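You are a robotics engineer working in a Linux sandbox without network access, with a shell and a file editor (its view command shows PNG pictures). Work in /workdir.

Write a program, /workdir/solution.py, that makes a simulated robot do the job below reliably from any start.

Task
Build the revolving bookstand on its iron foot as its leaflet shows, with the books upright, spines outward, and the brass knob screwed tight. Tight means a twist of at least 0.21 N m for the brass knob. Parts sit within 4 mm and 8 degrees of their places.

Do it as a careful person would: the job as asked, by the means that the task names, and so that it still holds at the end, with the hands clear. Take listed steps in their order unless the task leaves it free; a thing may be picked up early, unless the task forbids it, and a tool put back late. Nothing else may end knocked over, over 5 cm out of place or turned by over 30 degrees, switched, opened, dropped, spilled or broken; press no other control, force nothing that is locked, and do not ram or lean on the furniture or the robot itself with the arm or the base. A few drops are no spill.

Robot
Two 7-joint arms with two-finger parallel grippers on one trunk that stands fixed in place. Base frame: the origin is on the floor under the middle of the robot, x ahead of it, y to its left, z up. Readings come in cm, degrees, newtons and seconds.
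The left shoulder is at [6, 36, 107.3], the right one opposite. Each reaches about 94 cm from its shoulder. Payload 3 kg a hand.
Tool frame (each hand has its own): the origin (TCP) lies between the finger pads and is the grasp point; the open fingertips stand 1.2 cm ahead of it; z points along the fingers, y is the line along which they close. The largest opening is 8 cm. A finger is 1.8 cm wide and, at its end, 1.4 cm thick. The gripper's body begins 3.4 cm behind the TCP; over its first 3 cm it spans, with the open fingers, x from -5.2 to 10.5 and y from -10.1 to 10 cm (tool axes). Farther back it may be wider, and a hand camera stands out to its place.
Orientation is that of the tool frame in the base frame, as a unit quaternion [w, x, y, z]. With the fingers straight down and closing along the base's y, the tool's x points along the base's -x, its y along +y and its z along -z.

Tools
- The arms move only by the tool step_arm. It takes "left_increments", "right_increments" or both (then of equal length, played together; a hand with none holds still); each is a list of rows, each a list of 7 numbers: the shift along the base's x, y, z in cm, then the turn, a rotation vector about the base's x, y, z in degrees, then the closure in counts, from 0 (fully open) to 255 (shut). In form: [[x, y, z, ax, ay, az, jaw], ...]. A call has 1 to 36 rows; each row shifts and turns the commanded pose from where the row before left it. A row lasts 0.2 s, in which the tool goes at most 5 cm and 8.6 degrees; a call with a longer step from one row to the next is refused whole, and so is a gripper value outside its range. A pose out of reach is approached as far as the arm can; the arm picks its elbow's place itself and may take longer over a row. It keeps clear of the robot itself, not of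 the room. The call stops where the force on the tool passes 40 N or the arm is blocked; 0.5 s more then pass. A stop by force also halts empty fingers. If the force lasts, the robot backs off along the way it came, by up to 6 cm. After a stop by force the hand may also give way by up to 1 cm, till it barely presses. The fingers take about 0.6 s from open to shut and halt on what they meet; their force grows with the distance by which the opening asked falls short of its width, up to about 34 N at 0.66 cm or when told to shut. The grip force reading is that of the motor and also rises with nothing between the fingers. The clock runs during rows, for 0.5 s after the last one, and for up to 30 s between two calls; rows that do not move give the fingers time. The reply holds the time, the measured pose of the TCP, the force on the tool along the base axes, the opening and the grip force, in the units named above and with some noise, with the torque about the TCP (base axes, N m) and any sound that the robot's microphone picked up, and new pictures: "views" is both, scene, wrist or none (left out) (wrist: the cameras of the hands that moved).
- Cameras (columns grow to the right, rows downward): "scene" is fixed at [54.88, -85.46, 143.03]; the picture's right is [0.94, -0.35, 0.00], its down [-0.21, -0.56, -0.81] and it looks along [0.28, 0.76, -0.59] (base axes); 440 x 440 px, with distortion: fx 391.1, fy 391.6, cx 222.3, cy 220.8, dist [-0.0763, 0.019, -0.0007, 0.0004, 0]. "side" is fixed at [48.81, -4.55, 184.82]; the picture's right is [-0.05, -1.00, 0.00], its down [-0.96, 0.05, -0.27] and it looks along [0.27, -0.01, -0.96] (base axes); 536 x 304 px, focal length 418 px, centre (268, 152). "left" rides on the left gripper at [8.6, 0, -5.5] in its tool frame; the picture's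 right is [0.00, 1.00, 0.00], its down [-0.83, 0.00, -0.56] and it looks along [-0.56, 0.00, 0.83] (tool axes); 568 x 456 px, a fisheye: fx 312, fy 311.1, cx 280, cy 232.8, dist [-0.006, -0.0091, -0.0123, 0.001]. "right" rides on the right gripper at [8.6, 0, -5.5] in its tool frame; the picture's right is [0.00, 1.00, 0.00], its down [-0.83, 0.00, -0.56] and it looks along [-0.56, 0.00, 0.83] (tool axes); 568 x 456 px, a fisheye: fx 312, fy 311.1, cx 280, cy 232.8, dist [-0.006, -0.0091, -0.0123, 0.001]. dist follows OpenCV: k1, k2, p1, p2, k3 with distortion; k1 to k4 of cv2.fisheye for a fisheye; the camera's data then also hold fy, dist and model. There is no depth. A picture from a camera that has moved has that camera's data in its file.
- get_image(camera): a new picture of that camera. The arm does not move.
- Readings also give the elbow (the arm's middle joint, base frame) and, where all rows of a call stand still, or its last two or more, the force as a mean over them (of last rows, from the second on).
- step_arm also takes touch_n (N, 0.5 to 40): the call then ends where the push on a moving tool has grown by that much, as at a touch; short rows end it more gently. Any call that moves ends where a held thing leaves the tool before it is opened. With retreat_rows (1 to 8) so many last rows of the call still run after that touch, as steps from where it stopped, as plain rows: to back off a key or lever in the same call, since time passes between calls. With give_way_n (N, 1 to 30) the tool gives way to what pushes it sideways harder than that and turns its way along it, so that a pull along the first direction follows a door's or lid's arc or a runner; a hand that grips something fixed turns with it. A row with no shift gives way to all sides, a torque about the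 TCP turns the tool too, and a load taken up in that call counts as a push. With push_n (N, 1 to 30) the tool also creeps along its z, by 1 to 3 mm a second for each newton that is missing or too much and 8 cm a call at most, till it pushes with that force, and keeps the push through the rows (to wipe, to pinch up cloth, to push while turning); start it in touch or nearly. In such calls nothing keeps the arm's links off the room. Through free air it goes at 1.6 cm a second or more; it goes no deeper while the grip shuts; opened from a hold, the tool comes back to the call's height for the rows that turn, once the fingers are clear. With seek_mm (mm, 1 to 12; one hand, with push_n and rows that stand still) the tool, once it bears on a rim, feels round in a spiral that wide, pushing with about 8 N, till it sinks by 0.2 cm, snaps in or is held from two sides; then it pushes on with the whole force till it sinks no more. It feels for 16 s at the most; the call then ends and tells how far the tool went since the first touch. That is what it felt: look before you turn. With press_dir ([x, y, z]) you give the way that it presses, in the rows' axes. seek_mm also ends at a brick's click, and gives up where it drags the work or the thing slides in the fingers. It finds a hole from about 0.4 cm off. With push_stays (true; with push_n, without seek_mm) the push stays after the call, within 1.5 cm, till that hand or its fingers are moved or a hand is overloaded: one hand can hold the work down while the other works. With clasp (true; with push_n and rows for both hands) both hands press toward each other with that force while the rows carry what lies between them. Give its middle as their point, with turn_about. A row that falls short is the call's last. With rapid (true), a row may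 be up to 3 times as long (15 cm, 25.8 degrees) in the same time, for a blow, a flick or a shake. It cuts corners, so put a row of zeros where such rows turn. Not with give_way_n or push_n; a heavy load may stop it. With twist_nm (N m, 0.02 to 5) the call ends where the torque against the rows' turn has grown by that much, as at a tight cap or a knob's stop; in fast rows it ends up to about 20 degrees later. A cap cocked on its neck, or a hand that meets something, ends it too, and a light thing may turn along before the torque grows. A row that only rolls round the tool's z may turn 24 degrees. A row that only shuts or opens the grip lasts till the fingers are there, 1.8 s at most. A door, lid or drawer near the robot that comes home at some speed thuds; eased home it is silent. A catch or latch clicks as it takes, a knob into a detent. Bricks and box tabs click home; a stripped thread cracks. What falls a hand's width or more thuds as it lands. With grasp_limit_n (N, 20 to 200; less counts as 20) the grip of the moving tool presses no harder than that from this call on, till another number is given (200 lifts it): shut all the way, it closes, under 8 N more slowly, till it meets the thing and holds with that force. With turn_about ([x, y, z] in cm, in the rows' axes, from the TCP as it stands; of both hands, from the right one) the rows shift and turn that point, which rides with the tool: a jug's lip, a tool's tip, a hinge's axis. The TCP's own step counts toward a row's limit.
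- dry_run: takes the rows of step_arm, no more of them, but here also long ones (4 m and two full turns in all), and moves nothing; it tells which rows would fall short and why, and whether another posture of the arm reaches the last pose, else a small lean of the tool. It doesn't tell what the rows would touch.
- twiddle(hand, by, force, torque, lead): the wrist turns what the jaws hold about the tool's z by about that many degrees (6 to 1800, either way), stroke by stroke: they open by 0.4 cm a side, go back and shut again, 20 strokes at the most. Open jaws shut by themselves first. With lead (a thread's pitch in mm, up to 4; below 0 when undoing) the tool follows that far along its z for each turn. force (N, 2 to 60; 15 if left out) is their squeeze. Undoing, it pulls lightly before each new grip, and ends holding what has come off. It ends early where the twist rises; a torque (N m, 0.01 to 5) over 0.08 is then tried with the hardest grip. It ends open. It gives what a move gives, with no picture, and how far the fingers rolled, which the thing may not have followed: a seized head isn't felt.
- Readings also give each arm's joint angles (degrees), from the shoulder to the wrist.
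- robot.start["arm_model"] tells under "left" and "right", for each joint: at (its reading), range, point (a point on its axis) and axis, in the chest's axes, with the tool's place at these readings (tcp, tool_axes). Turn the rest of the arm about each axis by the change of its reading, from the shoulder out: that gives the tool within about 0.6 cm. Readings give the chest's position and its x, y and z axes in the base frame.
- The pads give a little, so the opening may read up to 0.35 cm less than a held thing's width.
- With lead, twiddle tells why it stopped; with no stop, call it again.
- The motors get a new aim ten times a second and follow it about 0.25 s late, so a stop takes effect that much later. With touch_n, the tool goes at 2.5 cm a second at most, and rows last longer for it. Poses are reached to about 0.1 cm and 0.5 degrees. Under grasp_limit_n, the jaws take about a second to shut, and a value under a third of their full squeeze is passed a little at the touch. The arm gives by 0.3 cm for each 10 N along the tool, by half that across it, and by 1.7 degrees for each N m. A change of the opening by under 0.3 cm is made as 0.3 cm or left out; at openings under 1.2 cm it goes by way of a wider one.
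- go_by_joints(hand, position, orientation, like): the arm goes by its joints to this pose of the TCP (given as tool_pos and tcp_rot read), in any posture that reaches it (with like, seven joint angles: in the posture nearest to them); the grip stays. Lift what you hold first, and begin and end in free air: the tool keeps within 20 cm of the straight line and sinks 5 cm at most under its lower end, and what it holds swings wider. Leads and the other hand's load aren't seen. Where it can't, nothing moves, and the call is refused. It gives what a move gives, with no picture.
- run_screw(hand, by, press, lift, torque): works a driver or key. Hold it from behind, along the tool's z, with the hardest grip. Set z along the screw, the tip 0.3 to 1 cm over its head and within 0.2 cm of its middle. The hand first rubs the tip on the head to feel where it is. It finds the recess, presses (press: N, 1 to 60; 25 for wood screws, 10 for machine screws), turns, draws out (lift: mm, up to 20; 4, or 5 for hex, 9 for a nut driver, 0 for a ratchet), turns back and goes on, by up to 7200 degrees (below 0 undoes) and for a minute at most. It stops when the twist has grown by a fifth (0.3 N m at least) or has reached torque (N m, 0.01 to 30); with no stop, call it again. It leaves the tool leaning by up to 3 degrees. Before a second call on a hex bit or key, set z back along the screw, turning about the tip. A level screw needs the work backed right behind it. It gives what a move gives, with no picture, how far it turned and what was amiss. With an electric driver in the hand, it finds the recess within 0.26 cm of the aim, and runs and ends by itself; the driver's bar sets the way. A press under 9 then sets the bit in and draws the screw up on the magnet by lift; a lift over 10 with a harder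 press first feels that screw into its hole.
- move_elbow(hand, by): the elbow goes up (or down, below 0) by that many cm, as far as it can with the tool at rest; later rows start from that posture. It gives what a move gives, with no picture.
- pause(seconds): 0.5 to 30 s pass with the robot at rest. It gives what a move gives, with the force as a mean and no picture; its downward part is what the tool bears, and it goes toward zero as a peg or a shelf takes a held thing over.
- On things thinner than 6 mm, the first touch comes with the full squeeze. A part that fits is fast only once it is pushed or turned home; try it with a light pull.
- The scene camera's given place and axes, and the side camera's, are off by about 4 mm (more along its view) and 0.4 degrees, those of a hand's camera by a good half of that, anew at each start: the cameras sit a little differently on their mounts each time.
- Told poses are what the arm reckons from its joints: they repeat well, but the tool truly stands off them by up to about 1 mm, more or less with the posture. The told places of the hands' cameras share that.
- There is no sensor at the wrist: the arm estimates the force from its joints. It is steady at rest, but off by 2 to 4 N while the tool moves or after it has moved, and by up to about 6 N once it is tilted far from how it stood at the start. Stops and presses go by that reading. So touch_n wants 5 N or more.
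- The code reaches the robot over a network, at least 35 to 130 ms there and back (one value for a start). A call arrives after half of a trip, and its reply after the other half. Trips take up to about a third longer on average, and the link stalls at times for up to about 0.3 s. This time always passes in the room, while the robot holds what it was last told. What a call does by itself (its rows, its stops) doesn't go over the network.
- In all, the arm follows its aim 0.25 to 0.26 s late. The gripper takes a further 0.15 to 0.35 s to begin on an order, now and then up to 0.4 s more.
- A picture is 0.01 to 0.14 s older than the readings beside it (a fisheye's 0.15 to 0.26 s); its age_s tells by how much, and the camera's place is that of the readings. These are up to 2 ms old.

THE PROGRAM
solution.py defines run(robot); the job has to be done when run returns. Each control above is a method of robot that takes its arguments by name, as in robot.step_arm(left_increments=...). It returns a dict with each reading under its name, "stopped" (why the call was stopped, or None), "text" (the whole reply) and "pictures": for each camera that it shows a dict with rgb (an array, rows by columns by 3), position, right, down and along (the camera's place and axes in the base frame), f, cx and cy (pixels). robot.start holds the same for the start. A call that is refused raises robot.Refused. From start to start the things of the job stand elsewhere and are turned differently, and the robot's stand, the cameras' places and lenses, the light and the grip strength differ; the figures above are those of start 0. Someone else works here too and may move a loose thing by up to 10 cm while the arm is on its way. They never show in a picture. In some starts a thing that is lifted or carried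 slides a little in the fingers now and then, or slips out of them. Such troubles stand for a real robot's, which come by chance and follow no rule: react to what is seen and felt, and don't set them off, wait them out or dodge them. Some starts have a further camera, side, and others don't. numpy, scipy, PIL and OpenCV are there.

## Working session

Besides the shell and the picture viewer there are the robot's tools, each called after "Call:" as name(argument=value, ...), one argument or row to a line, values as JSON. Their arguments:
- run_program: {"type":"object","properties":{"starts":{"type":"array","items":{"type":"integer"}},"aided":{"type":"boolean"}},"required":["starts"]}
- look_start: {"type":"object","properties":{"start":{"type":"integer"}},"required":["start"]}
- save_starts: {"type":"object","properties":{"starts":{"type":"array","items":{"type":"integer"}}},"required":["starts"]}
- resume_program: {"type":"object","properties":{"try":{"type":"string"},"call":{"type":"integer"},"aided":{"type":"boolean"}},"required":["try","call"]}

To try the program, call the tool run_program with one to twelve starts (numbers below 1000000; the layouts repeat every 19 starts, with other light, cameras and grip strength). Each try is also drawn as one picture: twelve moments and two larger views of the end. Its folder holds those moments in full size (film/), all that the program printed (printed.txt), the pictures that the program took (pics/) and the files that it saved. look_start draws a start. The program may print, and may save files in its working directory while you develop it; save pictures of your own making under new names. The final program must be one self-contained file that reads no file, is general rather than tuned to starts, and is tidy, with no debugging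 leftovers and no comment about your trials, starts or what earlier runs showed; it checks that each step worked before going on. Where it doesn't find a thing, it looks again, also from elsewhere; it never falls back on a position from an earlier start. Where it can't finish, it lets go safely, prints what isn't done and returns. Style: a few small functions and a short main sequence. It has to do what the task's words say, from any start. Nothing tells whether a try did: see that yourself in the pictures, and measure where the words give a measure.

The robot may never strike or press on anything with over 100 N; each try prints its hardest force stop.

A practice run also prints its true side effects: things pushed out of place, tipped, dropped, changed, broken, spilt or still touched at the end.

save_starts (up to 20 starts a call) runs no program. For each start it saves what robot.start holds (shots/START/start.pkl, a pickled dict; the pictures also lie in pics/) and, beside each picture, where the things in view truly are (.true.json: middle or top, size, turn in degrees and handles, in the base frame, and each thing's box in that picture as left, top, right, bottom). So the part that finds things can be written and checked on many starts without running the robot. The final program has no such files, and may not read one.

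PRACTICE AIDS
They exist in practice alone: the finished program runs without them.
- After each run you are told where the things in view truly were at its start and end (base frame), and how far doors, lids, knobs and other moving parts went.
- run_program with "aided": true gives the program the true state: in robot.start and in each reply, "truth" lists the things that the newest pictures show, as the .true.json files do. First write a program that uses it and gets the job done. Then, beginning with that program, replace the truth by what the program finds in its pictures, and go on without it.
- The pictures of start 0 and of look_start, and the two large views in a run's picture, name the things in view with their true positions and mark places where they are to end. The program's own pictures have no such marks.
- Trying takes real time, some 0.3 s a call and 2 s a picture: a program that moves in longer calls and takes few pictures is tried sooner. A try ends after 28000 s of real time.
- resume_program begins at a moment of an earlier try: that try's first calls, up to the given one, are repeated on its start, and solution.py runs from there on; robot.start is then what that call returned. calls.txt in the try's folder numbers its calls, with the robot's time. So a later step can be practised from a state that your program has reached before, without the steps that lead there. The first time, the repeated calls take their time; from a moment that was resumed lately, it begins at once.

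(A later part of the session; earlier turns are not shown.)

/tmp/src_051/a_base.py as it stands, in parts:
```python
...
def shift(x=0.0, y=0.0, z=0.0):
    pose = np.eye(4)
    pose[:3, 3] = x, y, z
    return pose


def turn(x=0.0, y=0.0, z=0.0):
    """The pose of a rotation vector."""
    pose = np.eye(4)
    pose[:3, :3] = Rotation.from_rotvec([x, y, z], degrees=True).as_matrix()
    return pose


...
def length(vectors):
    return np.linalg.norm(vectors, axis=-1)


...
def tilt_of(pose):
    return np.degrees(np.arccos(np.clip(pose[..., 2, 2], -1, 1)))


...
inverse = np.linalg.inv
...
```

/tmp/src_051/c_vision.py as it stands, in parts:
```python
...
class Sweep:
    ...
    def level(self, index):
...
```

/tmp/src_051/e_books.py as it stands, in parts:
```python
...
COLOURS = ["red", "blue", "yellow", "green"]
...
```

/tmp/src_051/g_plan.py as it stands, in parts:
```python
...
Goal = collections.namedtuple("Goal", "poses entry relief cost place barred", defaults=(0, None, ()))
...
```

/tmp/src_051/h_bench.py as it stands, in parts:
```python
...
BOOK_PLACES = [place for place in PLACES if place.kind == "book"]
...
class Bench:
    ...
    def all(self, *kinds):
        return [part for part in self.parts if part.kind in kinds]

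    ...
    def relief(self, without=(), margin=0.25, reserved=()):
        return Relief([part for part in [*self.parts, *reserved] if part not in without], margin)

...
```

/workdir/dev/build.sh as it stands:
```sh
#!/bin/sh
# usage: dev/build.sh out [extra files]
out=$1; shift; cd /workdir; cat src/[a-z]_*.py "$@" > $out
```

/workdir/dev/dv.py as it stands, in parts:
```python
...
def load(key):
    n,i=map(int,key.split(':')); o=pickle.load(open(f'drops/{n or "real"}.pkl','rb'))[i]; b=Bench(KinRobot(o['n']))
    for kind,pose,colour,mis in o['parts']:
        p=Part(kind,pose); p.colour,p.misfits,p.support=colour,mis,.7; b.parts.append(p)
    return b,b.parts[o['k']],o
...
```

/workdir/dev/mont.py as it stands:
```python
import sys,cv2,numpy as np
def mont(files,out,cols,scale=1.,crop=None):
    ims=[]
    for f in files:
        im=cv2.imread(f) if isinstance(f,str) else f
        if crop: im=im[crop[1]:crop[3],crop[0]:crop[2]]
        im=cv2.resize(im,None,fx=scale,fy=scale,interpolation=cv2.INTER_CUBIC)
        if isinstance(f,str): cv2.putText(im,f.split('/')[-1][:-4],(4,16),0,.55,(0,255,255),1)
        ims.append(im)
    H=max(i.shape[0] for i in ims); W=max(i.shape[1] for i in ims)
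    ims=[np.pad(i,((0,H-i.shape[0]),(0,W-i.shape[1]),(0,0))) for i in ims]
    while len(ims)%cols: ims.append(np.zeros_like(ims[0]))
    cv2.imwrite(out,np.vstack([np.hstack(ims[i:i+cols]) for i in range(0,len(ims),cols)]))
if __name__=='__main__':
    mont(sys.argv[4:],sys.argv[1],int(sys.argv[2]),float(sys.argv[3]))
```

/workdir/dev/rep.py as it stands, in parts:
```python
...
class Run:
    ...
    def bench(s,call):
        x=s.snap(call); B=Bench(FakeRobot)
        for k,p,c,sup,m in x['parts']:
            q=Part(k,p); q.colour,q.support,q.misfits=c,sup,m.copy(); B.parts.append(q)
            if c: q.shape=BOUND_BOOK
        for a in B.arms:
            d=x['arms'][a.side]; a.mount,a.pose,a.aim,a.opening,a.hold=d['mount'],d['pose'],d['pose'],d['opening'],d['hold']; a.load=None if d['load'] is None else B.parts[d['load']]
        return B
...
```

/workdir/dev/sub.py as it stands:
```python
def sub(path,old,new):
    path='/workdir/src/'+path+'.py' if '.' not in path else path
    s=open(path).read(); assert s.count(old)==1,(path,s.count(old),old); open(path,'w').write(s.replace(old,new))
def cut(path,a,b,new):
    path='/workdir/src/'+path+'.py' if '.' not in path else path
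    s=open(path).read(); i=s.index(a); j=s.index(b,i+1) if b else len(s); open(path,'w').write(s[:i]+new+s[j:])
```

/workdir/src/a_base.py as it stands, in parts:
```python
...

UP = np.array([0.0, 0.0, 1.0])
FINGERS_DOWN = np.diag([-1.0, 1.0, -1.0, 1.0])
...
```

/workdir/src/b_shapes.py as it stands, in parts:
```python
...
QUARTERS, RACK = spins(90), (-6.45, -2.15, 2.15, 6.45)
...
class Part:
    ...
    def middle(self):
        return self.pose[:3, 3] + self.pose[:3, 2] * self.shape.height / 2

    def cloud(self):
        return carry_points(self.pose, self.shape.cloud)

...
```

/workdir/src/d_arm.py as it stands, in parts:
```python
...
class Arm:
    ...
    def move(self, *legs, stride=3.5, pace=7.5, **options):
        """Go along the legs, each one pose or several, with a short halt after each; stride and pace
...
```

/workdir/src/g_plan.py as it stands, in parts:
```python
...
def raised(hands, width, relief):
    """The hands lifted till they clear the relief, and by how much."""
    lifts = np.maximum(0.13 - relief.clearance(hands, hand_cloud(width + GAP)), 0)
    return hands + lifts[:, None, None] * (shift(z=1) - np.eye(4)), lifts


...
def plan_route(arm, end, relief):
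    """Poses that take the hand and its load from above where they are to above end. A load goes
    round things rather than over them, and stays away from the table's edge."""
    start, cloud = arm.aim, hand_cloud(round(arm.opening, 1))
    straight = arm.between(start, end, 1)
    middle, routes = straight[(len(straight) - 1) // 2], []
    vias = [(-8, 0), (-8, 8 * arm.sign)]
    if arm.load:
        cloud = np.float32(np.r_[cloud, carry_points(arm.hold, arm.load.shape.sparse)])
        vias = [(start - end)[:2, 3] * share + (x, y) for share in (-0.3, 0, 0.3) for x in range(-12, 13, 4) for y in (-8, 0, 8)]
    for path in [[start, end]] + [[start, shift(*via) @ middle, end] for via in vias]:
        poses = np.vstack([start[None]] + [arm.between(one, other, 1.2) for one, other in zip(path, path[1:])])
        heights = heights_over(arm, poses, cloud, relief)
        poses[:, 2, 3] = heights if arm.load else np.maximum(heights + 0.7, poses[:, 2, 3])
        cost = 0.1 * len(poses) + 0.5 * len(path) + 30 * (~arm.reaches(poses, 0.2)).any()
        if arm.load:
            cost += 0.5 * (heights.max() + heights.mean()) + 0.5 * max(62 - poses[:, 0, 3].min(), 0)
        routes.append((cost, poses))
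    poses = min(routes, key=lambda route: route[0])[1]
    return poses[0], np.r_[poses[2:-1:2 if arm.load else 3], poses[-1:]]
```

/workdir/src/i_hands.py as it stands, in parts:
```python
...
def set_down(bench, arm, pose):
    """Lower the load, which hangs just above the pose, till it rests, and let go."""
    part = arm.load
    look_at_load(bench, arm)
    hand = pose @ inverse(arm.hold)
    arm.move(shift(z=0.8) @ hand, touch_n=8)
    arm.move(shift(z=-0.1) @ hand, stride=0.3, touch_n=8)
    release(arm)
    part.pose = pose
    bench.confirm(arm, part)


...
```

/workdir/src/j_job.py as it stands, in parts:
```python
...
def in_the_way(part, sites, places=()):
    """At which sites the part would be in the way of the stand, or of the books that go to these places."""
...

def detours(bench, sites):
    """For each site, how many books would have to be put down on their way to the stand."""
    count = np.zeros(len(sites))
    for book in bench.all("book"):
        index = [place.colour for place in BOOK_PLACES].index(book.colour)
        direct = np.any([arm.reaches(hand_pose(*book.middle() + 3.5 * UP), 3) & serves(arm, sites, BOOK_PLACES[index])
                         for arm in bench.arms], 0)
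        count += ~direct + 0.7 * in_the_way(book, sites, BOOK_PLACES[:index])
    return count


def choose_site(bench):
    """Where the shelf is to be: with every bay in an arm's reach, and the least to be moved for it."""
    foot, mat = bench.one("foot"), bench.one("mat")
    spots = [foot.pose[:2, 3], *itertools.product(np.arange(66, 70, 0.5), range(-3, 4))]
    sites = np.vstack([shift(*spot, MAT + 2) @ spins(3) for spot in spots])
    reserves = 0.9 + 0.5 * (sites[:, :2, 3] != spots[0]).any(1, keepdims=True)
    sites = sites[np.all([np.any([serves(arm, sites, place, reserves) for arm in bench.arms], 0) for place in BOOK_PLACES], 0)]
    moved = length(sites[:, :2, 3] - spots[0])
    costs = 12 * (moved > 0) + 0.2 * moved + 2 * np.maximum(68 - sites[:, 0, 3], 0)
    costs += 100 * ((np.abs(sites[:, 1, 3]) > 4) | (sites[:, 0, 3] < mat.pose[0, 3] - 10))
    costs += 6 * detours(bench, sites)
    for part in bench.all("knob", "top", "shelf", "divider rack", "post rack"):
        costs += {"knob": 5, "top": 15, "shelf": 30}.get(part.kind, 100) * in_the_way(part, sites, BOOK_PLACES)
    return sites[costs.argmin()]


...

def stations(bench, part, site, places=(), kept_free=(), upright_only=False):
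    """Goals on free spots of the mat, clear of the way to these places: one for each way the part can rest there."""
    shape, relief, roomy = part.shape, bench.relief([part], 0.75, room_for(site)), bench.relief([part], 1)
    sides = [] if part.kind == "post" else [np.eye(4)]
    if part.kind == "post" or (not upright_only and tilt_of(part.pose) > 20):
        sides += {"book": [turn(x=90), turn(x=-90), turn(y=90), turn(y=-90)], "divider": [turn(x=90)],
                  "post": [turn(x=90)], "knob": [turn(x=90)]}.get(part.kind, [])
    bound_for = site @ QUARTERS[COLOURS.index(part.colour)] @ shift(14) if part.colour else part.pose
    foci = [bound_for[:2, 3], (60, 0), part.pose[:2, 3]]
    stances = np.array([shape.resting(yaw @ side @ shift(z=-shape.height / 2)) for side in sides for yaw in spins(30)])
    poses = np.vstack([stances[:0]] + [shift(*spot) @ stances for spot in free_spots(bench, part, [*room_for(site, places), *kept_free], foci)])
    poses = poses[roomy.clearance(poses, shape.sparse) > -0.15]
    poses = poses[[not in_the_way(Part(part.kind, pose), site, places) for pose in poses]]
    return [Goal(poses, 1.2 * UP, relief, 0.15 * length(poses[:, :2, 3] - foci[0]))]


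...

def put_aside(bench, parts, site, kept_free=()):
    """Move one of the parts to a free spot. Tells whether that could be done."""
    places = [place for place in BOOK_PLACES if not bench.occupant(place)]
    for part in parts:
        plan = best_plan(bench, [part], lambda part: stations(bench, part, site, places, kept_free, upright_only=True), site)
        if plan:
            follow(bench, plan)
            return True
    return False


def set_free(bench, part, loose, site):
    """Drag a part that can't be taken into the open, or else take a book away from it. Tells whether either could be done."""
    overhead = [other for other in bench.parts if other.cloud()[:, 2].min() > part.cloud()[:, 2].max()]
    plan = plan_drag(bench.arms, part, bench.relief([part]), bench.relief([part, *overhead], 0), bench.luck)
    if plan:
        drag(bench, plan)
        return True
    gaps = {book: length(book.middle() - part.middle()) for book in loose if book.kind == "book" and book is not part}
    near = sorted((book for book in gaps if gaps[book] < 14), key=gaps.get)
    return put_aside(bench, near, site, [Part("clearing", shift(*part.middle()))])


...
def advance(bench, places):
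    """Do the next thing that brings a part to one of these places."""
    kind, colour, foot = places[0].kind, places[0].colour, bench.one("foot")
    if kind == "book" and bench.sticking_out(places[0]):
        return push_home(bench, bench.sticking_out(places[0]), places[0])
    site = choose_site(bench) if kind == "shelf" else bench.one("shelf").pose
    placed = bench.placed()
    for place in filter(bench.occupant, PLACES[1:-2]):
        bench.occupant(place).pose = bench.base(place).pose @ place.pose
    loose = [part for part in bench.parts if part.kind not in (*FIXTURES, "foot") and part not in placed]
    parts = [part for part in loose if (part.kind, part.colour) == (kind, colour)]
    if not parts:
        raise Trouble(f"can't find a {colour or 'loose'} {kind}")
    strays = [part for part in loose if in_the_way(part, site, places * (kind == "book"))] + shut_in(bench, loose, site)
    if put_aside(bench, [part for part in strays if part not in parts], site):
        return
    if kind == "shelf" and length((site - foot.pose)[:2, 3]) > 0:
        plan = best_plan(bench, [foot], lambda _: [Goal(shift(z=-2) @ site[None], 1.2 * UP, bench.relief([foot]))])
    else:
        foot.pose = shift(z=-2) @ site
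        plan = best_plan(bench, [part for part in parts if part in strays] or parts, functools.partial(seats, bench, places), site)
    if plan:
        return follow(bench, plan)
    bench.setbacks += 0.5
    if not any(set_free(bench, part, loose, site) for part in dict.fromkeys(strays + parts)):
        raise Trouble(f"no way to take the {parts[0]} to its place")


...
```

```bash
cd /workdir && cat dev/sub.py && cat dev/kin.py | cut -c1-220 && cat dev/drop.py | cut -c1-250
```

```text
def sub(path,old,new):
    path='/workdir/src/'+path+'.py' if '.' not in path else path
    s=open(path).read(); assert s.count(old)==1,(path,s.count(old),old); open(path,'w').write(s.replace(old,new))
def cut(path,a,b,new):
    path='/workdir/src/'+path+'.py' if '.' not in path else path
    s=open(path).read(); i=s.index(a); j=s.index(b,i+1) if b else len(s); open(path,'w').write(s[:i]+new+s[j:])
"""kinematic harness: python3 dev/kin.py [-v] starts..."""
import sys,traceback
from off import *
import off
G=off.__dict__
VERB='-v' in sys.argv
class Refused(Exception): pass
class KinRobot:
    Refused=Refused
    def __init__(s,n):
        s.start=pickle.load(open(f'/workdir/shots/{n%19 if not os.path.exists(f"/workdir/shots/{n}") else n}/start.pkl','rb'))
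        s.pose={}; s.open={'left':8.,'right':8.}; s.t=0; s.calls=0; s.pics=0; s.hits={}; s.carried=0
        for side in('left','right'): s.pose[side]=Arm(s,side).pose
    def reply(s,stopped=None):
        r={'stopped':stopped,'time':s.t,'text':''}
        for side,p in s.pose.items():
            x,y,z,w=Rotation.from_matrix(p[:3,:3]).as_quat()
            r.update({side+'_tcp_rot':[w,x,y,z],side+'_tool_pos':list(p[:3,3]),side+'_opening':s.open[side],side+'_ft_force':[0,0,0],side+'_ft_torque':[0,0,0],side+'_joint angles':[0]*7,side+'_gripper_force':0})
        return r
    def note(s,key):
        key=(s.doing,)+key; s.hits[key]=s.hits.get(key,0)+1
    def check(s,side):
        arm=next(a for a in s.bench.arms if a.side==side); p=s.pose[side]
        if not arm.reaches(p,0.1) and '-r' in sys.argv and (len(LOG),s.doing)!=getattr(s,'lastr',0): s.lastr=len(LOG),s.doing; print('   ',LOG[-1:],s.doing,side,p[:3,3],'yaw %.0f lean %.0f'%(arm.coordinates(p)[5],180-til
        if not arm.reaches(p,0.1) and (arm.posture(p)[1]>14 or '-r' in sys.argv): s.note((side,'unreachable',*[w for w,b in zip(('span','bend','roll'),(arm.posture(p)[0]>71.8,arm.posture(p)[1]<14,not arm.roll_range[0]+8<
        boxes=hand_boxes(s.open[side])
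        for q in s.bench.parts:
            if q is arm.load or q is getattr(s,'dragging',0): continue
            if length(q.middle()-p[:3,3])<q.shape.radius+22:
                pts=carry_points(inverse(p)@q.pose,q.shape.sparse)
                if inside(pts,boxes,-0.12 if s.jaw<255 else -0.2).any() and not('push_home' in s.doing and q.kind=='book') and not(s.doing=='pick' and s.jaw==255): s.note((side,'hand',q.kind))
                if arm.load and length(q.middle()-p[:3,3])<q.shape.radius+14 and 'insert' not in s.doing and 'screw' not in s.doing and 'turn_stand' not in s.doing:
                    pts=carry_points(inverse(q.pose)@p@arm.hold,arm.load.shape.sparse)
                    if inside(pts,q.shape.cores,-0.15).any() and 'rack' not in q.kind and q.kind!='mat': s.note((side,'load',arm.load.kind,q.kind))
        o='left' if side=='right' else 'right'
        if length(s.pose[o][:3,3]-p[:3,3])<35 and inside(carry_points(inverse(s.pose[o])@p,hand_cloud(8.)),hand_boxes(s.open[o]),.6).any(): s.note((side,'other hand'))
    def step_arm(s,left_increments=None,right_increments=None,**o):
        side,rows=('left',left_increments) if left_increments else ('right',right_increments)
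        s.calls+=1; s.t+=.6; assert 1<=len(rows)<=36
        s.doing='>'.join(f.name for f in traceback.extract_stack() if f.name in('pick','carry','insert','screw_on','turn_stand','push_home','slide_in','release','set_down','park','tour','steady_stand','travel','drag'))
        arm=next(a for a in s.bench.arms if a.side==side)
        for r in rows:
            r=np.array(r); roll=abs(r[3:6]@s.pose[side][:3,2])>length(r[3:6])*.9999
            assert length(r[:3])<=5 and length(r[3:6])<=(24 if roll else 8.6),(r,s.doing)
            s.t+=max(.2,length(r[:3])/2.5) if 'touch_n' in o else .2
            if arm.load: s.carried+=max(.2,length(r[:3])/2.5) if 'touch_n' in o else .2
            s.jaw=r[6]; want=8*(1-r[6]/255)
            if r[6]==255 and s.open[side]>want:
                fr=sys._getframe()
                while fr and 'plan' not in fr.f_locals: fr=fr.f_back
                if not arm.load and fr: s.open[side]=float(fr.f_locals['plan'].width)
            else: s.open[side]=want
            s.pose[side]=nudged(s.pose[side],r[:6]); s.check(side)
        return s.reply()
    def get_image(s,camera): s.pics+=1; s.t+=.1; return {'pictures':{camera:None}}
    def twiddle(s,**k): s.t+=20; s.open[k['hand']]=3.8; return s.reply('the twist at the wrist rose to the torque asked for')
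class DView:
    def __init__(s,*a): pass
    def explain(s,*a): pass
def dfit(parts,*a,**k):
    for p in parts: p.support,p.seen=.7,30
def install(n,edit=None):
    def recognise(self,views):
        if not self.parts:
            for kind,pose,colour,mis in pickle.load(open(f'/workdir/dev/lay/{n}.pkl','rb')):
                p=Part(kind,pose); p.colour,p.misfits,p.support=colour,mis,.7; self.parts.append(p)
            if edit: edit(self)
        self.name_bays(); return True
    Bench.recognise=recognise
G.update(View=DView,fit=dfit,read_book=lambda *a:None)
LOG=[]
_follow=G['follow']; _init=Bench.__init__; _push=G['push_home']
def init(self,robot): _init(self,robot); robot.bench=self
Bench.__init__=init
def follow(bench,plan):
    h=plan.pose@plan.grasp
    if not plan.goal.place: MOVES.append((plan.part.pose[:3,3],plan.pose[:3,3]))
    LOG.append('%s%s:%s%s'%(plan.arm.side[0].upper(),plan.part.kind[:3],'ok' if plan.goal.place else 'aside','(%d)'%round(180-tilt_of(h)) if tilt_of(h)<178 else ''))
    if VERB: print(LOG[-1],'cost %.1f'%plan.cost,plan.part.pose[:3,3],'->',plan.pose[:3,3],'t=%.0f'%bench.robot.t,flush=True)
    if len(LOG)>60 or (len(LOG)>4 and len(set(LOG[-4:]))==1 and 'aside' in LOG[-1]): raise SystemError('loop')
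    return _follow(bench,plan)
G['follow']=follow
def draw(b,name):
    im=np.full((50*9,105*9,3),255,np.uint8); px=lambda P:np.int32(np.c_[(45-P[:,1])*9,(100-P[:,0])*9])
    col={'red':(0,0,255),'blue':(255,0,0),'green':(0,160,0),'yellow':(0,190,220)}
    ps=[p for p in b.parts if p.kind!='table']
    if b.occupant(PLACES[0]):
        op=[p for p in BOOK_PLACES if not b.occupant(p)]; ms=room_for(b.one('shelf').pose,op)[1:]
        for m,p in zip(ms,op): m.colour=p.colour
        ps+=ms
    for p in ps:
        h=cv2.convexHull(px(p.cloud()))
        if p.kind=='book': cv2.fillConvexPoly(im,h,col[p.colour]); cv2.circle(im,tuple(px(carry_points(p.pose,np.array([[2.7,0,4]])))[0].tolist()),4,(0,0,0),-1)
        else: cv2.polylines(im,[h],True,col.get(p.colour,(0,0,0)))
    for a in b.arms: cv2.circle(im,tuple(px(a.shoulder[None])[0].tolist()),int(79*9),(170,170,170))
    for a,c in MOVES: cv2.arrowedLine(im,*[tuple(q) for q in px(np.array([a,c])).tolist()],(200,0,200),1,tipLength=.05)
    cv2.imwrite(f'/workdir/v/k{name}.png',im)
MOVES=[]
def go(n,edit=None):
    MOVES.clear()
    LOG.clear(); install(n,edit); R=KinRobot(n); t0=time.time()
    try: G['run'](R)
    except SystemError as e: print('LOOP')
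    except Exception: traceback.print_exc()
    print(n,'cpu %.0f sim %.0f carried %.0f calls %d pics %d site'%(time.time()-t0,R.t,R.carried,R.calls,R.pics),R.bench.one('foot').pose[:2,3],round(yaw_of(R.bench.one('shelf').pose)),' '.join(LOG) if '-l' in sys.argv e
    for k,v in R.hits.items(): print('    HIT',k,v)
    draw(R.bench,n); sys.stdout.flush(); return R
if __name__=='__main__':
    for n in [int(a) for a in sys.argv[1:] if a[0]!='-']: go(n)
"""python3 drop.py layouts... : sample drops along the planned carries -> drops/N.pkl"""
import kin,phys
from kin import *
rng=np.random.default_rng(int(sys.argv[1])); os.makedirs('drops',exist_ok=True)
for n in map(int,sys.argv[1:]):
    SAMPLES=[]; last={}
    def check(s,side):
        arm=next(a for a in s.bench.arms if a.side==side); p=s.pose[side]; v=(p[:3,3]-last.get(side,p)[:3,3])/.2; last[side]=p
        if arm.load and s.jaw==255 and not ('screw_on' in s.doing and 'carry' not in s.doing):
            SAMPLES.append((1 if 'carry' in s.doing else .12,[(q.kind,q.pose,q.colour,q.misfits) for q in s.bench.parts],s.bench.parts.index(arm.load),p@arm.hold,v,s.doing))
    KinRobot.check=check
    go(n); W=np.array([x[0] for x in SAMPLES]); out=[]; t0=time.time()
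    for i in rng.choice(len(W),30,False,W/W.sum()):
        _,ps,k,pose,v,doing=SAMPLES[i]; parts=[Part(a,b) for a,b,c,m in ps]; parts[k].pose=pose
        end=phys.settle(parts[k],parts[:k]+parts[k+1:],v+rng.normal(0,1,3),rng.normal(0,1.5,3))
        ps=list(ps); ps[k]=(ps[k][0],end,*ps[k][2:]); out.append(dict(parts=ps,k=k,held=pose,doing=doing,n=n))
    pickle.dump(out,open(f'drops/{n}.pkl','wb'))
    print('  %.0fs'%(time.time()-t0),' '.join('%s%.0f/%.0f'%(o['parts'][o['k']][0][:2],tilt_of(o['parts'][o['k']][1]),length((o['parts'][o['k']][1]-o['held'])[:2,3])) for o in out),flush=True)
```

```bash
cd /workdir/dev && cat > _b.py <<'E'
import pickle,numpy as np,collections
np.set_printoptions(precision=0,suppress=True)
C=collections.Counter()
for n in range(38,57):
    for i,o in enumerate(pickle.load(open(f'drops/{n}.pkl','rb'))):
        k,pose=o['parts'][o['k']][:2]; C[k]+=1
        if pose[2,3]<72: print(f'{n}:{i}',k,o['parts'][o['k']][2] or '',o['held'][:3,3],o['doing'][-12:],end=' | ')
print(C)
E
python3 _b.py; cat phys.py | cut -c1-200 | head -60
```

```text
39:19 book yellow [53. -5. 77.] carry>travel | 39:20 divider  [65.  6. 80.] carry>travel | 44:1 book green [61. -6. 83.] carry>travel | 47:24 book green [61. -8. 79.] carry>travel | 48:16 book blue [63. -3. 88.] carry>travel | 53:11 post  [67.  6. 78.] insert | 54:3 post  [58.  1. 79.] carry>travel | 55:1 book blue [63.  7. 79.] slide_in | 56:23 knob  [ 56. -22.  75.] rew_on>carry | Counter({'book': 252, 'divider': 124, 'post': 109, 'shelf': 26, 'foot': 22, 'top': 21, 'knob': 16})
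"""tiny rigid body sim for one part among static ones"""
from off import *
def prims(q):
    """(pose, half, round)"""
    k=q.kind
    if k=='table': return [(q.pose@shift(z=-2),np.array([21,48.5,2.]),0),(shift(106,0,79),np.array([10,60,5.]),0)]
    if k=='foot': return [(q.pose@shift(z=h/2),np.array([r,r,h/2]),1) for r,h in((6.18,.5),(5.6,.95),(5.05,1.4),(4.53,2),(.58,5))]
    if k=='post': return [(q.pose@shift(z=5.15),np.array([.62,.62,4.25]),1),(q.pose@shift(z=.6),np.array([.39,.39,.6]),1)]
    if k=='knob': return [(q.pose@shift(z=.7),np.array([1.49,1.49,.7]),1),(q.pose@shift(z=2.2),np.array([.75,.75,1.1]),1)]
    return [(q.pose@shift(*m),h,0) for m,h in q.shape.cores]
def contacts(P,pose,half,rnd):
    L=(P-pose[:3,3])@pose[:3,:3]
    if rnd:
        r=np.hypot(L[:,0],L[:,1]); d=np.c_[half[0]-r,half[2]-np.abs(L[:,2])]; i=np.nonzero(d.min(1)>0)[0]
        if not len(i): return None
        side=d[i,0]<d[i,1]; n=np.where(side[:,None],L[i]*[1,1,0]/np.maximum(r[i],1e-6)[:,None],np.sign(L[i,2:])*UP)
    else:
        d=half-np.abs(L); i=np.nonzero(d.min(1)>0)[0]
        if not len(i): return None
        a=d[i].argmin(1); n=np.eye(3)[a]*np.sign(L[i])
    return P[i],n@pose[:3,:3].T,d[i].min(1)
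def edgepts(q):
    sh=SHAPES[q.kind]
    if q.kind in('post','knob'):
        prof=[(.39,0),(.64,.9),(.64,9.4)] if q.kind=='post' else [(1.49,0),(1.49,1.4),(.85,2.74),(.16,3.56)]
        return np.vstack([np.c_[r*ROUND,np.full(24,z)] for r,z in prof])
    if q.kind=='foot': return sh.points
    return np.vstack([sh.points[::1]]+[m+patch(*zip(-h,h)) for m,h in sh.cores])
def cross(a,b): return a[...,[1,2,0]]*b[...,[2,0,1]]-a[...,[2,0,1]]*b[...,[1,2,0]]
def settle(part,others,v=(0,0,0),w=(0,0,0),mover=None,T=2.,mu=.4,roll=.008):
    sh=SHAPES[part.kind]; c=sh.inner.mean(0); X=sh.inner-c; I=np.diag(np.eye(3)*(X**2).sum(1).mean()-X.T@X/len(X))*1.2+.08
    E=edgepts(part)-c; own=[(shift(*-c)@inverse(part.pose)@p,h,r) for p,h,r in prims(part)]
    S=[p for q in others for p in prims(q)]; SP=np.vstack([carry_points(q.pose,edgepts(q)) for q in others if q.kind!='table'])
    SI=np.array([inverse(p[0]) for p in S]); SH=np.array([p[1] for p in S])
    R=part.pose[:3,:3].copy(); x=part.pose[:3,3]+R@c; v=np.array(v,float); w=np.array(w,float); dt=2.5e-4; K=2.5e5; quiet=0; rad=length(E).max()
    for it in range(int(T/dt)):
        P=E@R.T+x
        if it%16==0:
            near=[S[i] for i in np.nonzero((np.abs(carry_points(SI,P))-SH[:,None]).max(2).min(1)<.9)[0]]
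            Q=SP[length(SP-x)<rad+1]; Ql=(Q-x)@R; Q=Q[((Ql>E.min(0)-.9)&(Ql<E.max(0)+.9)).all(1)]
        C=[k for k in (contacts(P,*s) for s in near) if k]; U=[np.zeros((len(k[2]),3)) for k in C]
        M=mover(it*dt) if mover else None
        for pts,u in [(Q,np.zeros(3))]+([M] if M else []):
            if len(pts):
                for p,h,r in own:
                    B=np.eye(4); B[:3,:3]=R; B[:3,3]=x; k=contacts(pts,B@p,h,r)
                    if k: C.append((k[0],-k[1],k[2])); U.append(np.tile(u,(len(k[2]),1)))
        F=np.array([0,0,-981.]); Tq=np.zeros(3)
        if C:
            p,n,d=map(np.concatenate,zip(*C)); r=p-x; u=v+cross(w[None],r)-np.concatenate(U); un=dot(u,n); share=d/d.sum()
            fn=np.maximum(K*d-600*un,0)*share; ut=u-un[:,None]*n; f=fn[:,None]*n-ut*np.minimum(mu*fn/np.maximum(length(ut),1e-6),400*share)[:,None]
            F+=f.sum(0); Tq=cross(r,f).sum(0)-roll*fn.sum()*w/max(length(w),.3)
        v+=F*dt; wl=w@R; wl+=dt*(Tq@R-cross(wl,I*wl))/I; w=R@wl; x+=v*dt
        a=w*dt; A=np.array([[0,-a[2],a[1]],[a[2],0,-a[0]],[-a[1],a[0],0]]); R=(np.eye(3)+A+A@A/2)@R
        quiet=quiet+1 if length(v)<.5 and length(w)<.12 and not M else 0
        if quiet>400 or x[2]<70: break
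    B=np.eye(4); B[:3,:3]=Rotation.from_matrix(R).as_matrix(); B[:3,3]=x
    return B@shift(*-c)
```

```bash
cd /workdir/dev && export OMP_NUM_THREADS=1 && (python3 kin.py -l 38 39 40 41 42 43 44 45 46 > /tmp/k0.txt & python3 kin.py -l 47 48 49 50 51 52 53 54 55 56 > /tmp/k1.txt; wait); cat /tmp/k0.txt /tmp/k1.txt | grep -v Done | sed 's/:ok//g' | cut -c1-260
```

```text
38 cpu 27 sim 1079 carried 256 calls 423 pics 167 site [69. -3.] -30 Lboo:aside Rboo:aside Rfoo:aside Lshe Ldiv Ldiv Ldiv Ldiv Rpos Rpos Rpos(15) Rpos Lboo Rboo:aside(15) Lboo Rboo Rboo Rboo Rboo Rboo Lboo Rtop(15) Rkno
39 cpu 28 sim 1069 carried 246 calls 431 pics 167 site [69. -3.] -30 Rboo:aside Lboo:aside Lkno:aside Rfoo:aside(15) Lshe(15) Ldiv Ldiv Ldiv Ldiv Rpos Rpos Rpos(15) Rpos Lboo Rboo:aside Lboo Rboo Lboo:aside Rboo Rboo Rboo Rboo Lboo Rtop Lkno
40 cpu 27 sim 1042 carried 249 calls 418 pics 163 site [67.5 -3. ] 144 Rboo:aside Lboo:aside Rfoo:aside Lshe(15) Ldiv Ldiv Ldiv Ldiv Rpos Rpos Rpos Rpos(15) Rboo Rboo Rboo Lboo Lboo Rboo:aside Lboo Rboo Rboo:aside(30) Rboo Rtop Rkno
41 cpu 25 sim 1008 carried 244 calls 407 pics 159 site [69. -3.] 150 Rboo:aside Rfoo:aside(15) Lshe Ldiv Ldiv Ldiv Ldiv Rpos Rpos Rpos(15) Rpos Rboo Rboo:aside Rboo Rboo Lboo Lboo Rboo:aside Lboo Rboo Rboo Rtop(15) Rkno
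42 cpu 29 sim 1065 carried 257 calls 432 pics 167 site [68.  2.] -129 Rboo:aside Lboo:aside Rfoo:aside Lshe(15) Ldiv Ldiv Ldiv Ldiv Rpos Rpos Rpos(15) Rpos Rboo Rboo:aside Rboo Rboo Lboo Rboo Lboo:aside Lboo Lboo Rboo:aside Lboo Rtop Rkno
43 cpu 33 sim 1116 carried 286 calls 464 pics 179 site [69. -3.] 150 Lboo:aside Lboo:aside Rboo:aside(15) Rfoo:aside(15) Lshe Ldiv Ldiv Ldiv Ldiv Rpos Rpos Rpos(15) Rpos Rboo:aside Rboo Rboo:aside Rboo Rboo Lboo Lboo:aside(15) Lboo Lboo:aside Lboo Rboo Rboo:as
44 cpu 24 sim 1000 carried 244 calls 403 pics 159 site [68.5  1. ] -39 Rboo:aside(15) Lfoo:aside Lshe Ldiv Ldiv Ldiv Ldiv Rpos Rpos Rpos(15) Rpos Lboo Lboo:aside Lboo Rboo Rboo:aside(15) Rboo Lboo Rboo Rboo Lboo Rtop Rkno
45 cpu 30 sim 1126 carried 261 calls 459 pics 175 site [68. -2.] -36 Lboo:aside Rboo:aside Rfoo:aside(30) Lshe(15) Ldiv Ldiv Ldiv Ldiv Rpos Rpos Rpos(15) Rpos Lboo Rboo:aside Lboo:aside(15) Lboo Rboo Rboo Rboo Lboo:aside(15) Rboo Lboo:aside Lboo Rboo:aside Lbo
46 cpu 25 sim 1019 carried 244 calls 409 pics 159 site [68.5  0. ] 144 Rboo:aside Rfoo:aside(15) Lshe Ldiv Ldiv Ldiv Ldiv Rpos Rpos Rpos(15) Rpos Lboo Rboo Rboo Lboo Lboo Rboo:aside Lboo Rboo Rboo Rtop(15) Rkno:aside(15) Rkno
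47 cpu 28 sim 1071 carried 250 calls 433 pics 167 site [68.5  2. ] -42 Lboo:aside Rfoo:aside Rboo:aside Lshe Ldiv Ldiv Ldiv Ldiv Rpos Rpos Rpos(15) Rpos Lboo Rboo:aside Lboo Rboo Rboo Rboo Rboo:aside Rboo Lboo Rboo:aside Lboo Rtop(15) Rkno
48 cpu 30 sim 1117 carried 279 calls 448 pics 171 site [68.5 -0. ] 141 Rboo:aside Lboo:aside Lboo:aside Lkno:aside(15) Rfoo:aside(30) Lshe Ldiv Ldiv Ldiv Ldiv Rpos Rpos Rpos(15) Rpos Lboo Rboo:aside(15) Lboo:aside(15) Lboo Rboo Lboo Lboo Lboo Rboo Rboo Rtop Lk
49 cpu 29 sim 1033 carried 258 calls 417 pics 163 site [68.5  2. ] -42 Rboo:aside Lboo:aside Rkno:aside(15) Rfoo:aside(30) Lshe Ldiv Ldiv Ldiv Ldiv Rpos Rpos Rpos(15) Rpos Lboo Lboo Rboo Rboo:aside Rboo Rboo Rboo Rboo Lboo Rtop(15) Rkno
50 cpu 31 sim 1023 carried 249 calls 416 pics 163 site [68.5  0. ] -39 Lboo:aside Rboo:aside Lfoo:aside(30) Lshe Ldiv Ldiv Ldiv Ldiv Rpos Rpos Rpos(15) Rpos Lboo Lboo Rboo Rboo:aside Rboo Lboo Rboo Rboo Lboo Rtop(15) Rkno:aside(15) Rkno
51 cpu 26 sim 1055 carried 255 calls 421 pics 163 site [68. -2.] 144 Rboo:aside Rfoo:aside(15) Lshe Ldiv Ldiv Ldiv Ldiv Rpos Rpos Rpos(15) Rpos Lboo:aside Lboo Rboo:aside Rboo Rboo Lboo Lboo Rboo:aside(15) Lboo Rboo Rboo Rtop Rkno
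52 cpu 27 sim 1035 carried 250 calls 418 pics 163 site [69. -3.] 60 Rboo:aside Rboo:aside(60) Rfoo:aside Lshe Ldiv Ldiv Ldiv Ldiv Rpos Rpos Rpos(15) Rpos Lboo Rboo Lboo Rboo:aside Lboo Rboo Rboo:aside(15) Rboo Rboo Rboo Rtop(15) Rkno
    HIT ('carry>travel', 'right', 'unreachable', 'span') 13
    HIT ('carry>travel', 'right', 'unreachable', 'span', 'roll') 2
53 cpu 32 sim 1161 carried 254 calls 464 pics 179 site [69. -3.] 60 Rboo:aside Lboo:aside Rboo:aside(30) Rfoo:aside Lshe Ldiv Ldiv Ldiv Ldiv Rpos Rpos Rpos(15) Rpos Lboo Rboo:aside Lboo Lboo Rboo:aside Lboo Rboo Rboo:aside(15) Rboo Rboo Rboo Rtop(15) Lkno
54 cpu 25 sim 1087 carried 272 calls 424 pics 163 site [68.5  2. ] 138 Lfoo:aside(30) Lshe Ldiv Ldiv Ldiv Ldiv Rpos Rpos Rpos(15) Rpos Lboo Rboo Lboo:aside Rboo Lboo:aside Lboo Lboo Rboo:aside Lboo Rboo Lboo:aside Rboo Rtop(15) Rkno
55 cpu 27 sim 1019 carried 254 calls 418 pics 163 site [68.5 -2. ] 54 Rboo:aside Rboo:aside Rfoo:aside Lshe Ldiv Ldiv Ldiv Ldiv Rpos Rpos Rpos(15) Rpos Rboo Lboo:aside Lboo Lboo Rboo:aside Lboo Rboo Rboo Rboo Rboo Rtop(15) Rkno
56 cpu 24 sim 1050 carried 251 calls 421 pics 163 site [69. -3.] 150 Rboo:aside Rfoo:aside Lshe Ldiv Ldiv Ldiv Ldiv Rpos Rpos Rpos(15) Rpos Rboo Lboo:aside(30) Rboo Rboo Lboo Lboo Rboo:aside Lboo Rboo Rboo:aside Rboo Rtop Rkno
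```

```bash
cd /workdir/dev && cat > _b.py <<'E'
from off import *
np.set_printoptions(precision=0,suppress=True)
C=collections.Counter(); F=collections.Counter()
for n in range(38,57):
    for i,o in enumerate(pickle.load(open(f'drops/{n}.pkl','rb'))):
        k,pose=o['parts'][o['k']][:2]; C[k]+=1
        if Part(k,pose).cloud()[:,2].min()<73: F[k]+=1; print(f'{n}:{i}',k,o['held'][:3,3],o['doing'][-6:],end=' | ')
print(C,F)
E
python3 _b.py; OMP_NUM_THREADS=1 python3 kin.py -v 52 | head -5; python3 - <<'E'
import cv2
im=cv2.imread('/workdir/v/k52.png'); print(im.shape)
E
```

```text
39:19 book [53. -5. 77.] travel | 39:20 divider [65.  6. 80.] travel | 39:22 book [60. 10. 83.] travel | 40:7 book [59.  5. 79.] travel | 40:16 book [ 59. -11.  77.] travel | 42:13 book [55. -4. 77.] travel | 44:1 book [61. -6. 83.] travel | 44:4 book [61. -7. 81.] travel | 44:19 book [60.  9. 79.] ide_in | 46:7 book [55.  2. 79.] travel | 47:23 book [58. -6. 79.] travel | 47:24 book [61. -8. 79.] travel | 47:28 post [58.  1. 79.] travel | 47:29 book [58. -3. 77.] carry | 48:2 post [58. -1. 79.] travel | 48:16 book [63. -3. 88.] travel | 48:18 book [60. -5. 79.] ide_in | 48:21 book [56. -8. 79.] travel | 49:6 book [55.  6. 77.] travel | 49:8 book [59. -5. 77.] travel | 49:29 book [56.  6. 77.] travel | 50:6 book [57.  4. 77.] travel | 51:4 book [59.  6. 79.] travel | 52:14 book [54. -5. 77.] travel | 52:17 book [58. 18. 77.] travel | 52:19 book [ 57. -16.  77.] travel | 52:20 book [56. -3. 77.] travel | 52:28 book [ 57. -11.  77.] travel | 53:11 post [67.  6. 78.] insert | 53:27 book [56.  1. 77.] travel | 54:3 post [58.  1. 79.] travel | 55:1 book [63.  7. 79.] ide_in | 56:8 book [58.  0. 79.] travel | 56:23 knob [ 56. -22.  75.] >carry | Counter({'book': 252, 'divider': 124, 'post': 109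, 'shelf': 26, 'foot': 22, 'top': 21, 'knob': 16}) Counter({'book': 28, 'post': 4, 'divider': 1, 'knob': 1})
Rboo:aside cost 1.8 [60.61  0.45 74.92] -> [ 72.5  -20.75  74.9 ] t=52
Rboo:aside(60) cost 11.0 [88.24 -0.45 74.88] -> [ 85.5  -14.75  74.9 ] t=75
Rfoo:aside cost 0.0 [73.93 -4.67 74.94] -> [69.  -3.  74.9] t=104
Lshe:ok cost -8.2 [80.92 14.93 74.81] -> [69.  -3.  76.9] t=126
Ldiv:ok cost -15.3 [81.98 29.43 75.05] -> [67.71 -7.42 77.3 ] t=164
(450, 945, 3)Traceback (most recent call last):
  File "/workdir/dev/kin.py", line 102, in go
    try: G['run'](R)
         ~~~~~~~~^^^
  File "/tmp/lib_5903.py", line 1802, in run
    work(bench)
    ~~~~^^^^^^^
  File "/tmp/lib_5903.py", line 1790, in work
    advance(bench, open_places(bench))
    ~~~~~~~^^^^^^^^^^^^^^^^^^^^^^^^^^^
  File "/tmp/lib_5903.py", line 1748, in advance
    return follow(bench, plan)
  File "/workdir/dev/kin.py", line 79, in follow
    if VERB: print(LOG[-1],'cost %.1f'%plan.cost,plan.part.pose[:3,3],'->',plan.pose[:3,3],'t=%.0f'%bench.robot.t,flush=True)
             ~~~~~^^^^^^^^^^^^^^^^^^^^^^^^^^^^^^^^^^^^^^^^^^^^^^^^^^^^^^^^^^^^^^^^^^^^^^^^^^^^^^^^^^^^^^^^^^^^^^^^^^^^^^^^^^^
BrokenPipeError: [Errno 32] Broken pipe
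Traceback (most recent call last):
  File "/workdir/dev/kin.py", line 109, in <module>
    for n in [int(a) for a in sys.argv[1:] if a[0]!='-']: go(n)
                                                          ~~^^^
  File "/workdir/dev/kin.py", line 107, in go
    draw(R.bench,n); sys.stdout.flush(); return R
                     ~~~~~~~~~~~~~~~~^^
BrokenPipeError: [Errno 32] Broken pipe
Exception ignored on flushing sys.stdout:
BrokenPipeError: [Errno 32] Broken pipe
```

```bash
cd /workdir/dev && cat > _e.py <<'E'
from sub import *
sub('a_base','''UP = np.array(''','''def levelled(pose):
    """The pose rolled about its z till its y lies level."""
    return pose @ turn(z=np.degrees(np.arctan2(pose[2, 1], pose[2, 0])))


UP = np.array(''')
sub('g_plan','''            cost += 0.5 * (heights.max() + heights.mean()) + 0.5 * max(62 - poses[:, 0, 3].min(), 0)
''','''            x, _, z = (poses @ inverse(arm.pose) @ shift(*arm.load.middle()))[:, :3, 3].T
            cost += np.sum((z - z.min() + 3) * (0.04 + 0.4 * np.exp((55 - x) / 3.5))) + 0.2 * z.max()
''')
sub('i_hands','''    hand = pose @ inverse(arm.hold)
    arm.move(shift(z=0.8)''','''    hand = raised(pose @ inverse(arm.hold)[None], round(arm.opening, 1), bench.relief([part]))[0][0]
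    arm.move(shift(z=0.4)''')
cut('j_job','def detours','def choose_site','''def on_its_side(colour, poses, sites):
    """Whether a book needn't pass the stand to get to its bay."""
    return (poses - sites)[..., 1, 3] * (sites @ QUARTERS[COLOURS.index(colour)])[..., 1, 0] > 0


def detours(bench, sites):
    """For each site, how many books would have to be put down on their way to the stand."""
    count = np.zeros(len(sites))
    for book in bench.all("book"):
        earlier = BOOK_PLACES[:[place.colour for place in BOOK_PLACES].index(book.colour)]
        count += np.maximum(1.5 * ~on_its_side(book.colour, book.pose, sites), 0.7 * in_the_way(book, sites, earlier))
    return count


''')
sub('j_job','''def stations(bench, part, site, places=(), kept_free=(), upright_only=False):''','''def stations(bench, part, site, places=(), kept_free=(), upright_only=False, sided=False):''')
sub('j_job','''    return [Goal(poses, 1.2 * UP, relief, 0.15''','''    if sided:
        poses = poses[on_its_side(part.colour, poses, site)]
    return [Goal(poses, 1.5 * UP, relief, 0.15''')
sub('j_job','''def put_aside(bench, parts, site, kept_free=()):''','''def put_aside(bench, parts, site, **wishes):''')
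sub('j_job','''places, kept_free, upright_only=True), site)''','''places, upright_only=True, **wishes), site)''')
sub('j_job','''near, site, [Part("clearing"''','''near, site, kept_free=[Part("clearing"''')
sub('j_job','''    parts = [part for part in loose if (part.kind, part.colour) == (kind, colour)]
''','''    for part in loose:
        if not part.shape.period and tilt_of(part.pose) > 6:
            part.pose = levelled(part.pose)
    parts = [part for part in loose if (part.kind, part.colour) == (kind, colour)]
''')
sub('j_job','''    if kind == "shelf" and length((site''','''    across = [book for book in bench.all("book") if not on_its_side(book.colour, book.pose, site)]
    if len(placed) < 2 and put_aside(bench, across, site, sided=True):
        return
    if kind == "shelf" and length((site''')
E
python3 _e.py; cat > kl.sh <<'E'
cd /workdir/dev; export OMP_NUM_THREADS=1; (python3 kin.py -l 38 39 40 41 42 43 44 45 46 > /tmp/k0.txt 2>&1 & python3 kin.py -l 47 48 49 50 51 52 53 54 55 56 > /tmp/k1.txt 2>&1; wait); cat /tmp/k0.txt /tmp/k1.txt | grep -v Done | sed 's/:ok//g; s/:aside/~/g; s/Ldiv Ldiv Ldiv Ldiv/DD/; s/boo/b/g; s/pos/p/g; s/ calls [0-9]* pics [0-9]*//; s/ sim [0-9]*//' | cut -c1-220
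E
sh kl.sh
```

```text
38 cpu 32 carried 269 site [68. -3.] 63 Rb~ Rb~ Rb~ Rb~ Rfoo~ Lshe DD Rp Rp Rp(15) Rp Lb Lb Lb~ Lb Lb~ Lb Rb Rb Rb Rb~ Rb Rtop(15) Rkno
39 cpu 33 carried 270 site [67. -3.] 69 Rb~ Rb~ Lkno~ Rb~ Rb~(30) Rfoo~(15) Lshe(15) DD Rp Rp Rp(15) Rp Lb Lb~ Lb Lb Lb~ Lb Rb Rb Rb Rb Rtop Lkno
40 cpu 30 carried 260 site [67.5 -3. ] 144 Rb~ Lb~ Rb~ Rb~(30) Rfoo~ Lshe(15) DD Rp Rp Rp Rp(15) Rb Rb Lb Lb Lb Lb~ Lb Rb Rb~(30) Rb Rtop Rkno
41 cpu 30 carried 261 site [69. -3.] 150 Rb~ Rb~ Rb~ Rb~ Rfoo~(15) Lshe DD Rp Rp Rp(15) Rp Rb Rb Lb Lb Lb Lb Rb Rb~(15) Rb Rtop(15) Rkno
42 cpu 35 carried 279 site [67.5  2. ] 147 Lb~ Rb~ Rb~(15) Rb~ Lb~ Rfoo~ Lshe(15) DD Rp Rp Rp(15) Rp Rb Rb Lb~ Lb Lb~ Lb Lb~ Lb Lb~ Lb Rb Rb Rtop Rkno
43 cpu 32 carried 270 site [68.5 -2. ] 147 Rb~ Lb~ Rb~ Rb~(15) Lb~(15) Rfoo~(15) Lshe DD Rp Rp Rp(15) Rp Rb Rb Lb Lb~ Lb Lb Lb~ Lb Rb Rb Rtop Rkno
    HIT ('drag', 'right', 'hand', 'bk') 17
44 cpu 30 carried 261 site [68.5  1. ] -39 Rb~(15) Lb~(30) Rb~(30) Lfoo~ Lshe DD Rp Rp Rp(15) Rp Lb Lb~(30) Lb~(15) Lb Rb Rb~ Rb~ Rb Rb Rb Rb Lb Rtop Rkno
    HIT ('carry', 'right', 'unreachable', 'roll') 2
    HIT ('carry>travel', 'right', 'unreachable', 'roll') 2
    HIT ('drag', 'right', 'hand', 'bk') 14
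45 cpu 30 carried 273 site [67. -3.] -111 Rb~ Rb~ Rb~ Rb~(30) Rfoo~(30) Lshe(15) DD Rp Rp Rp(15) Rp Rb Rb~ Rb Rb Rb Lb Lb Lb Lb~ Lb Rtop Rkno
46 cpu 33 carried 271 site [69. -3.] 60 Rb~ Rb~ Rb~ Rb~(30) Rfoo~(15) Lshe DD Rp Rp Rp(15) Rp Lb Lb Lb Lb Rb~(15) Rb Rb~ Rb Rb~ Rb Rb Rtop(15) Rkno~(15) Rkno
    HIT ('drag', 'left', 'hand', 'bk') 18
47 cpu 32 carried 280 site [68.5  2. ] -132 Lb~ Lb~ Rb~ Rb~(30) Rfoo~ Rb~ Lshe DD Rp Rp Rp(15) Rp Rb Rb~ Rb Rb Rb Lb~ Lb Lb Lb Lb Rtop(15) Rkno
48 cpu 36 carried 298 site [69. -3.] 60 Rb~ Lb~ Lb~ Lkno~(15) Rb~ Lb~(15) Lb~ Rfoo~(30) Lshe DD Rp Rp Rp(15) Rp Lb Lb Lb Lb Rb Rb Rb Rb Rtop Lkno
49 cpu 33 carried 275 site [66.5  0. ] 66 Rb~ Rb~ Lkno~ Lb~ Lb~(30) Rfoo~(30) Lshe DD Rp Rp Rp(15) Rp Lb Lb~ Lb Lb Lb~ Lb Rb Rb~ Rb Rb Rb Rtop(15) Lkno
50 cpu 35 carried 272 site [69. -3.] 60 Rb~ Lb~ Lkno~(15) Rb~ Rb~ Lb~ Rfoo~(30) Lshe DD Rp Rp Rp(15) Rp Lb Lb Lb Lb Rb Rb Rb Rb Rtop(15) Lkno
51 cpu 30 carried 263 site [68.5 -1. ] 57 Lb~ Rb~ Lb~(30) Lb~ Rfoo~(15) Lshe Rb~(30) DD Rp Rp Rp(15) Rp Lb Lb Lb Lb Rb Rb Rb Rb Rtop Rkno
Not in place: green bk, green bk, yellow bk, yellow bk, top, knob
52 cpu 62 carried 190 site [68.5  0. ] 51 Rb~ Lb~ Rb~(30) Rfoo~ Lshe DD Rp Rp Rp(15) Rp Lb~ Lb Lb Lb Lb Rb~
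    HIT ('drag', 'left', 'hand', 'bk') 20
    HIT ('drag', 'right', 'hand', 'bk') 376
53 cpu 33 carried 269 site [69. -3.] 60 Rb~ Lb~ Rb~(30) Rb~ Rb~(45) Rfoo~ Lshe DD Rp Rp Rp(15) Rp Lb Lb Lb Lb Rb Rb~(15) Rb Rb Rb Rtop(15) Lkno
54 cpu 30 carried 283 site [68.5  2. ] 51 Rb~(15) Lb~(30) Rb~(15) Lfoo~(30) Lshe DD Rp Rp Rp(15) Rp Lb Lb Lb Lb~ Lb Rb Lb~ Rb Rb Rb~(15) Rb Rtop(15) Rkno
55 cpu 28 carried 269 site [68.5 -2. ] 54 Rb~ Rb~ Rb~(15) Rb~(30) Rfoo~ Lshe DD Rp Rp Rp(15) Rp Lb Lb~ Lb Lb Lb Rb Rb Rb Rb Rtop(15) Rkno
56 cpu 30 carried 274 site [69. -3.] 60 Rb~ Rb~(30) Rb~ Rb~ Rfoo~ Lshe DD Rp Rp Rp(15) Rp Lb~(30) Lb Lb Lb Lb Rb Rb~(30) Rb Rb Rb~ Rb Rtop Rkno
```

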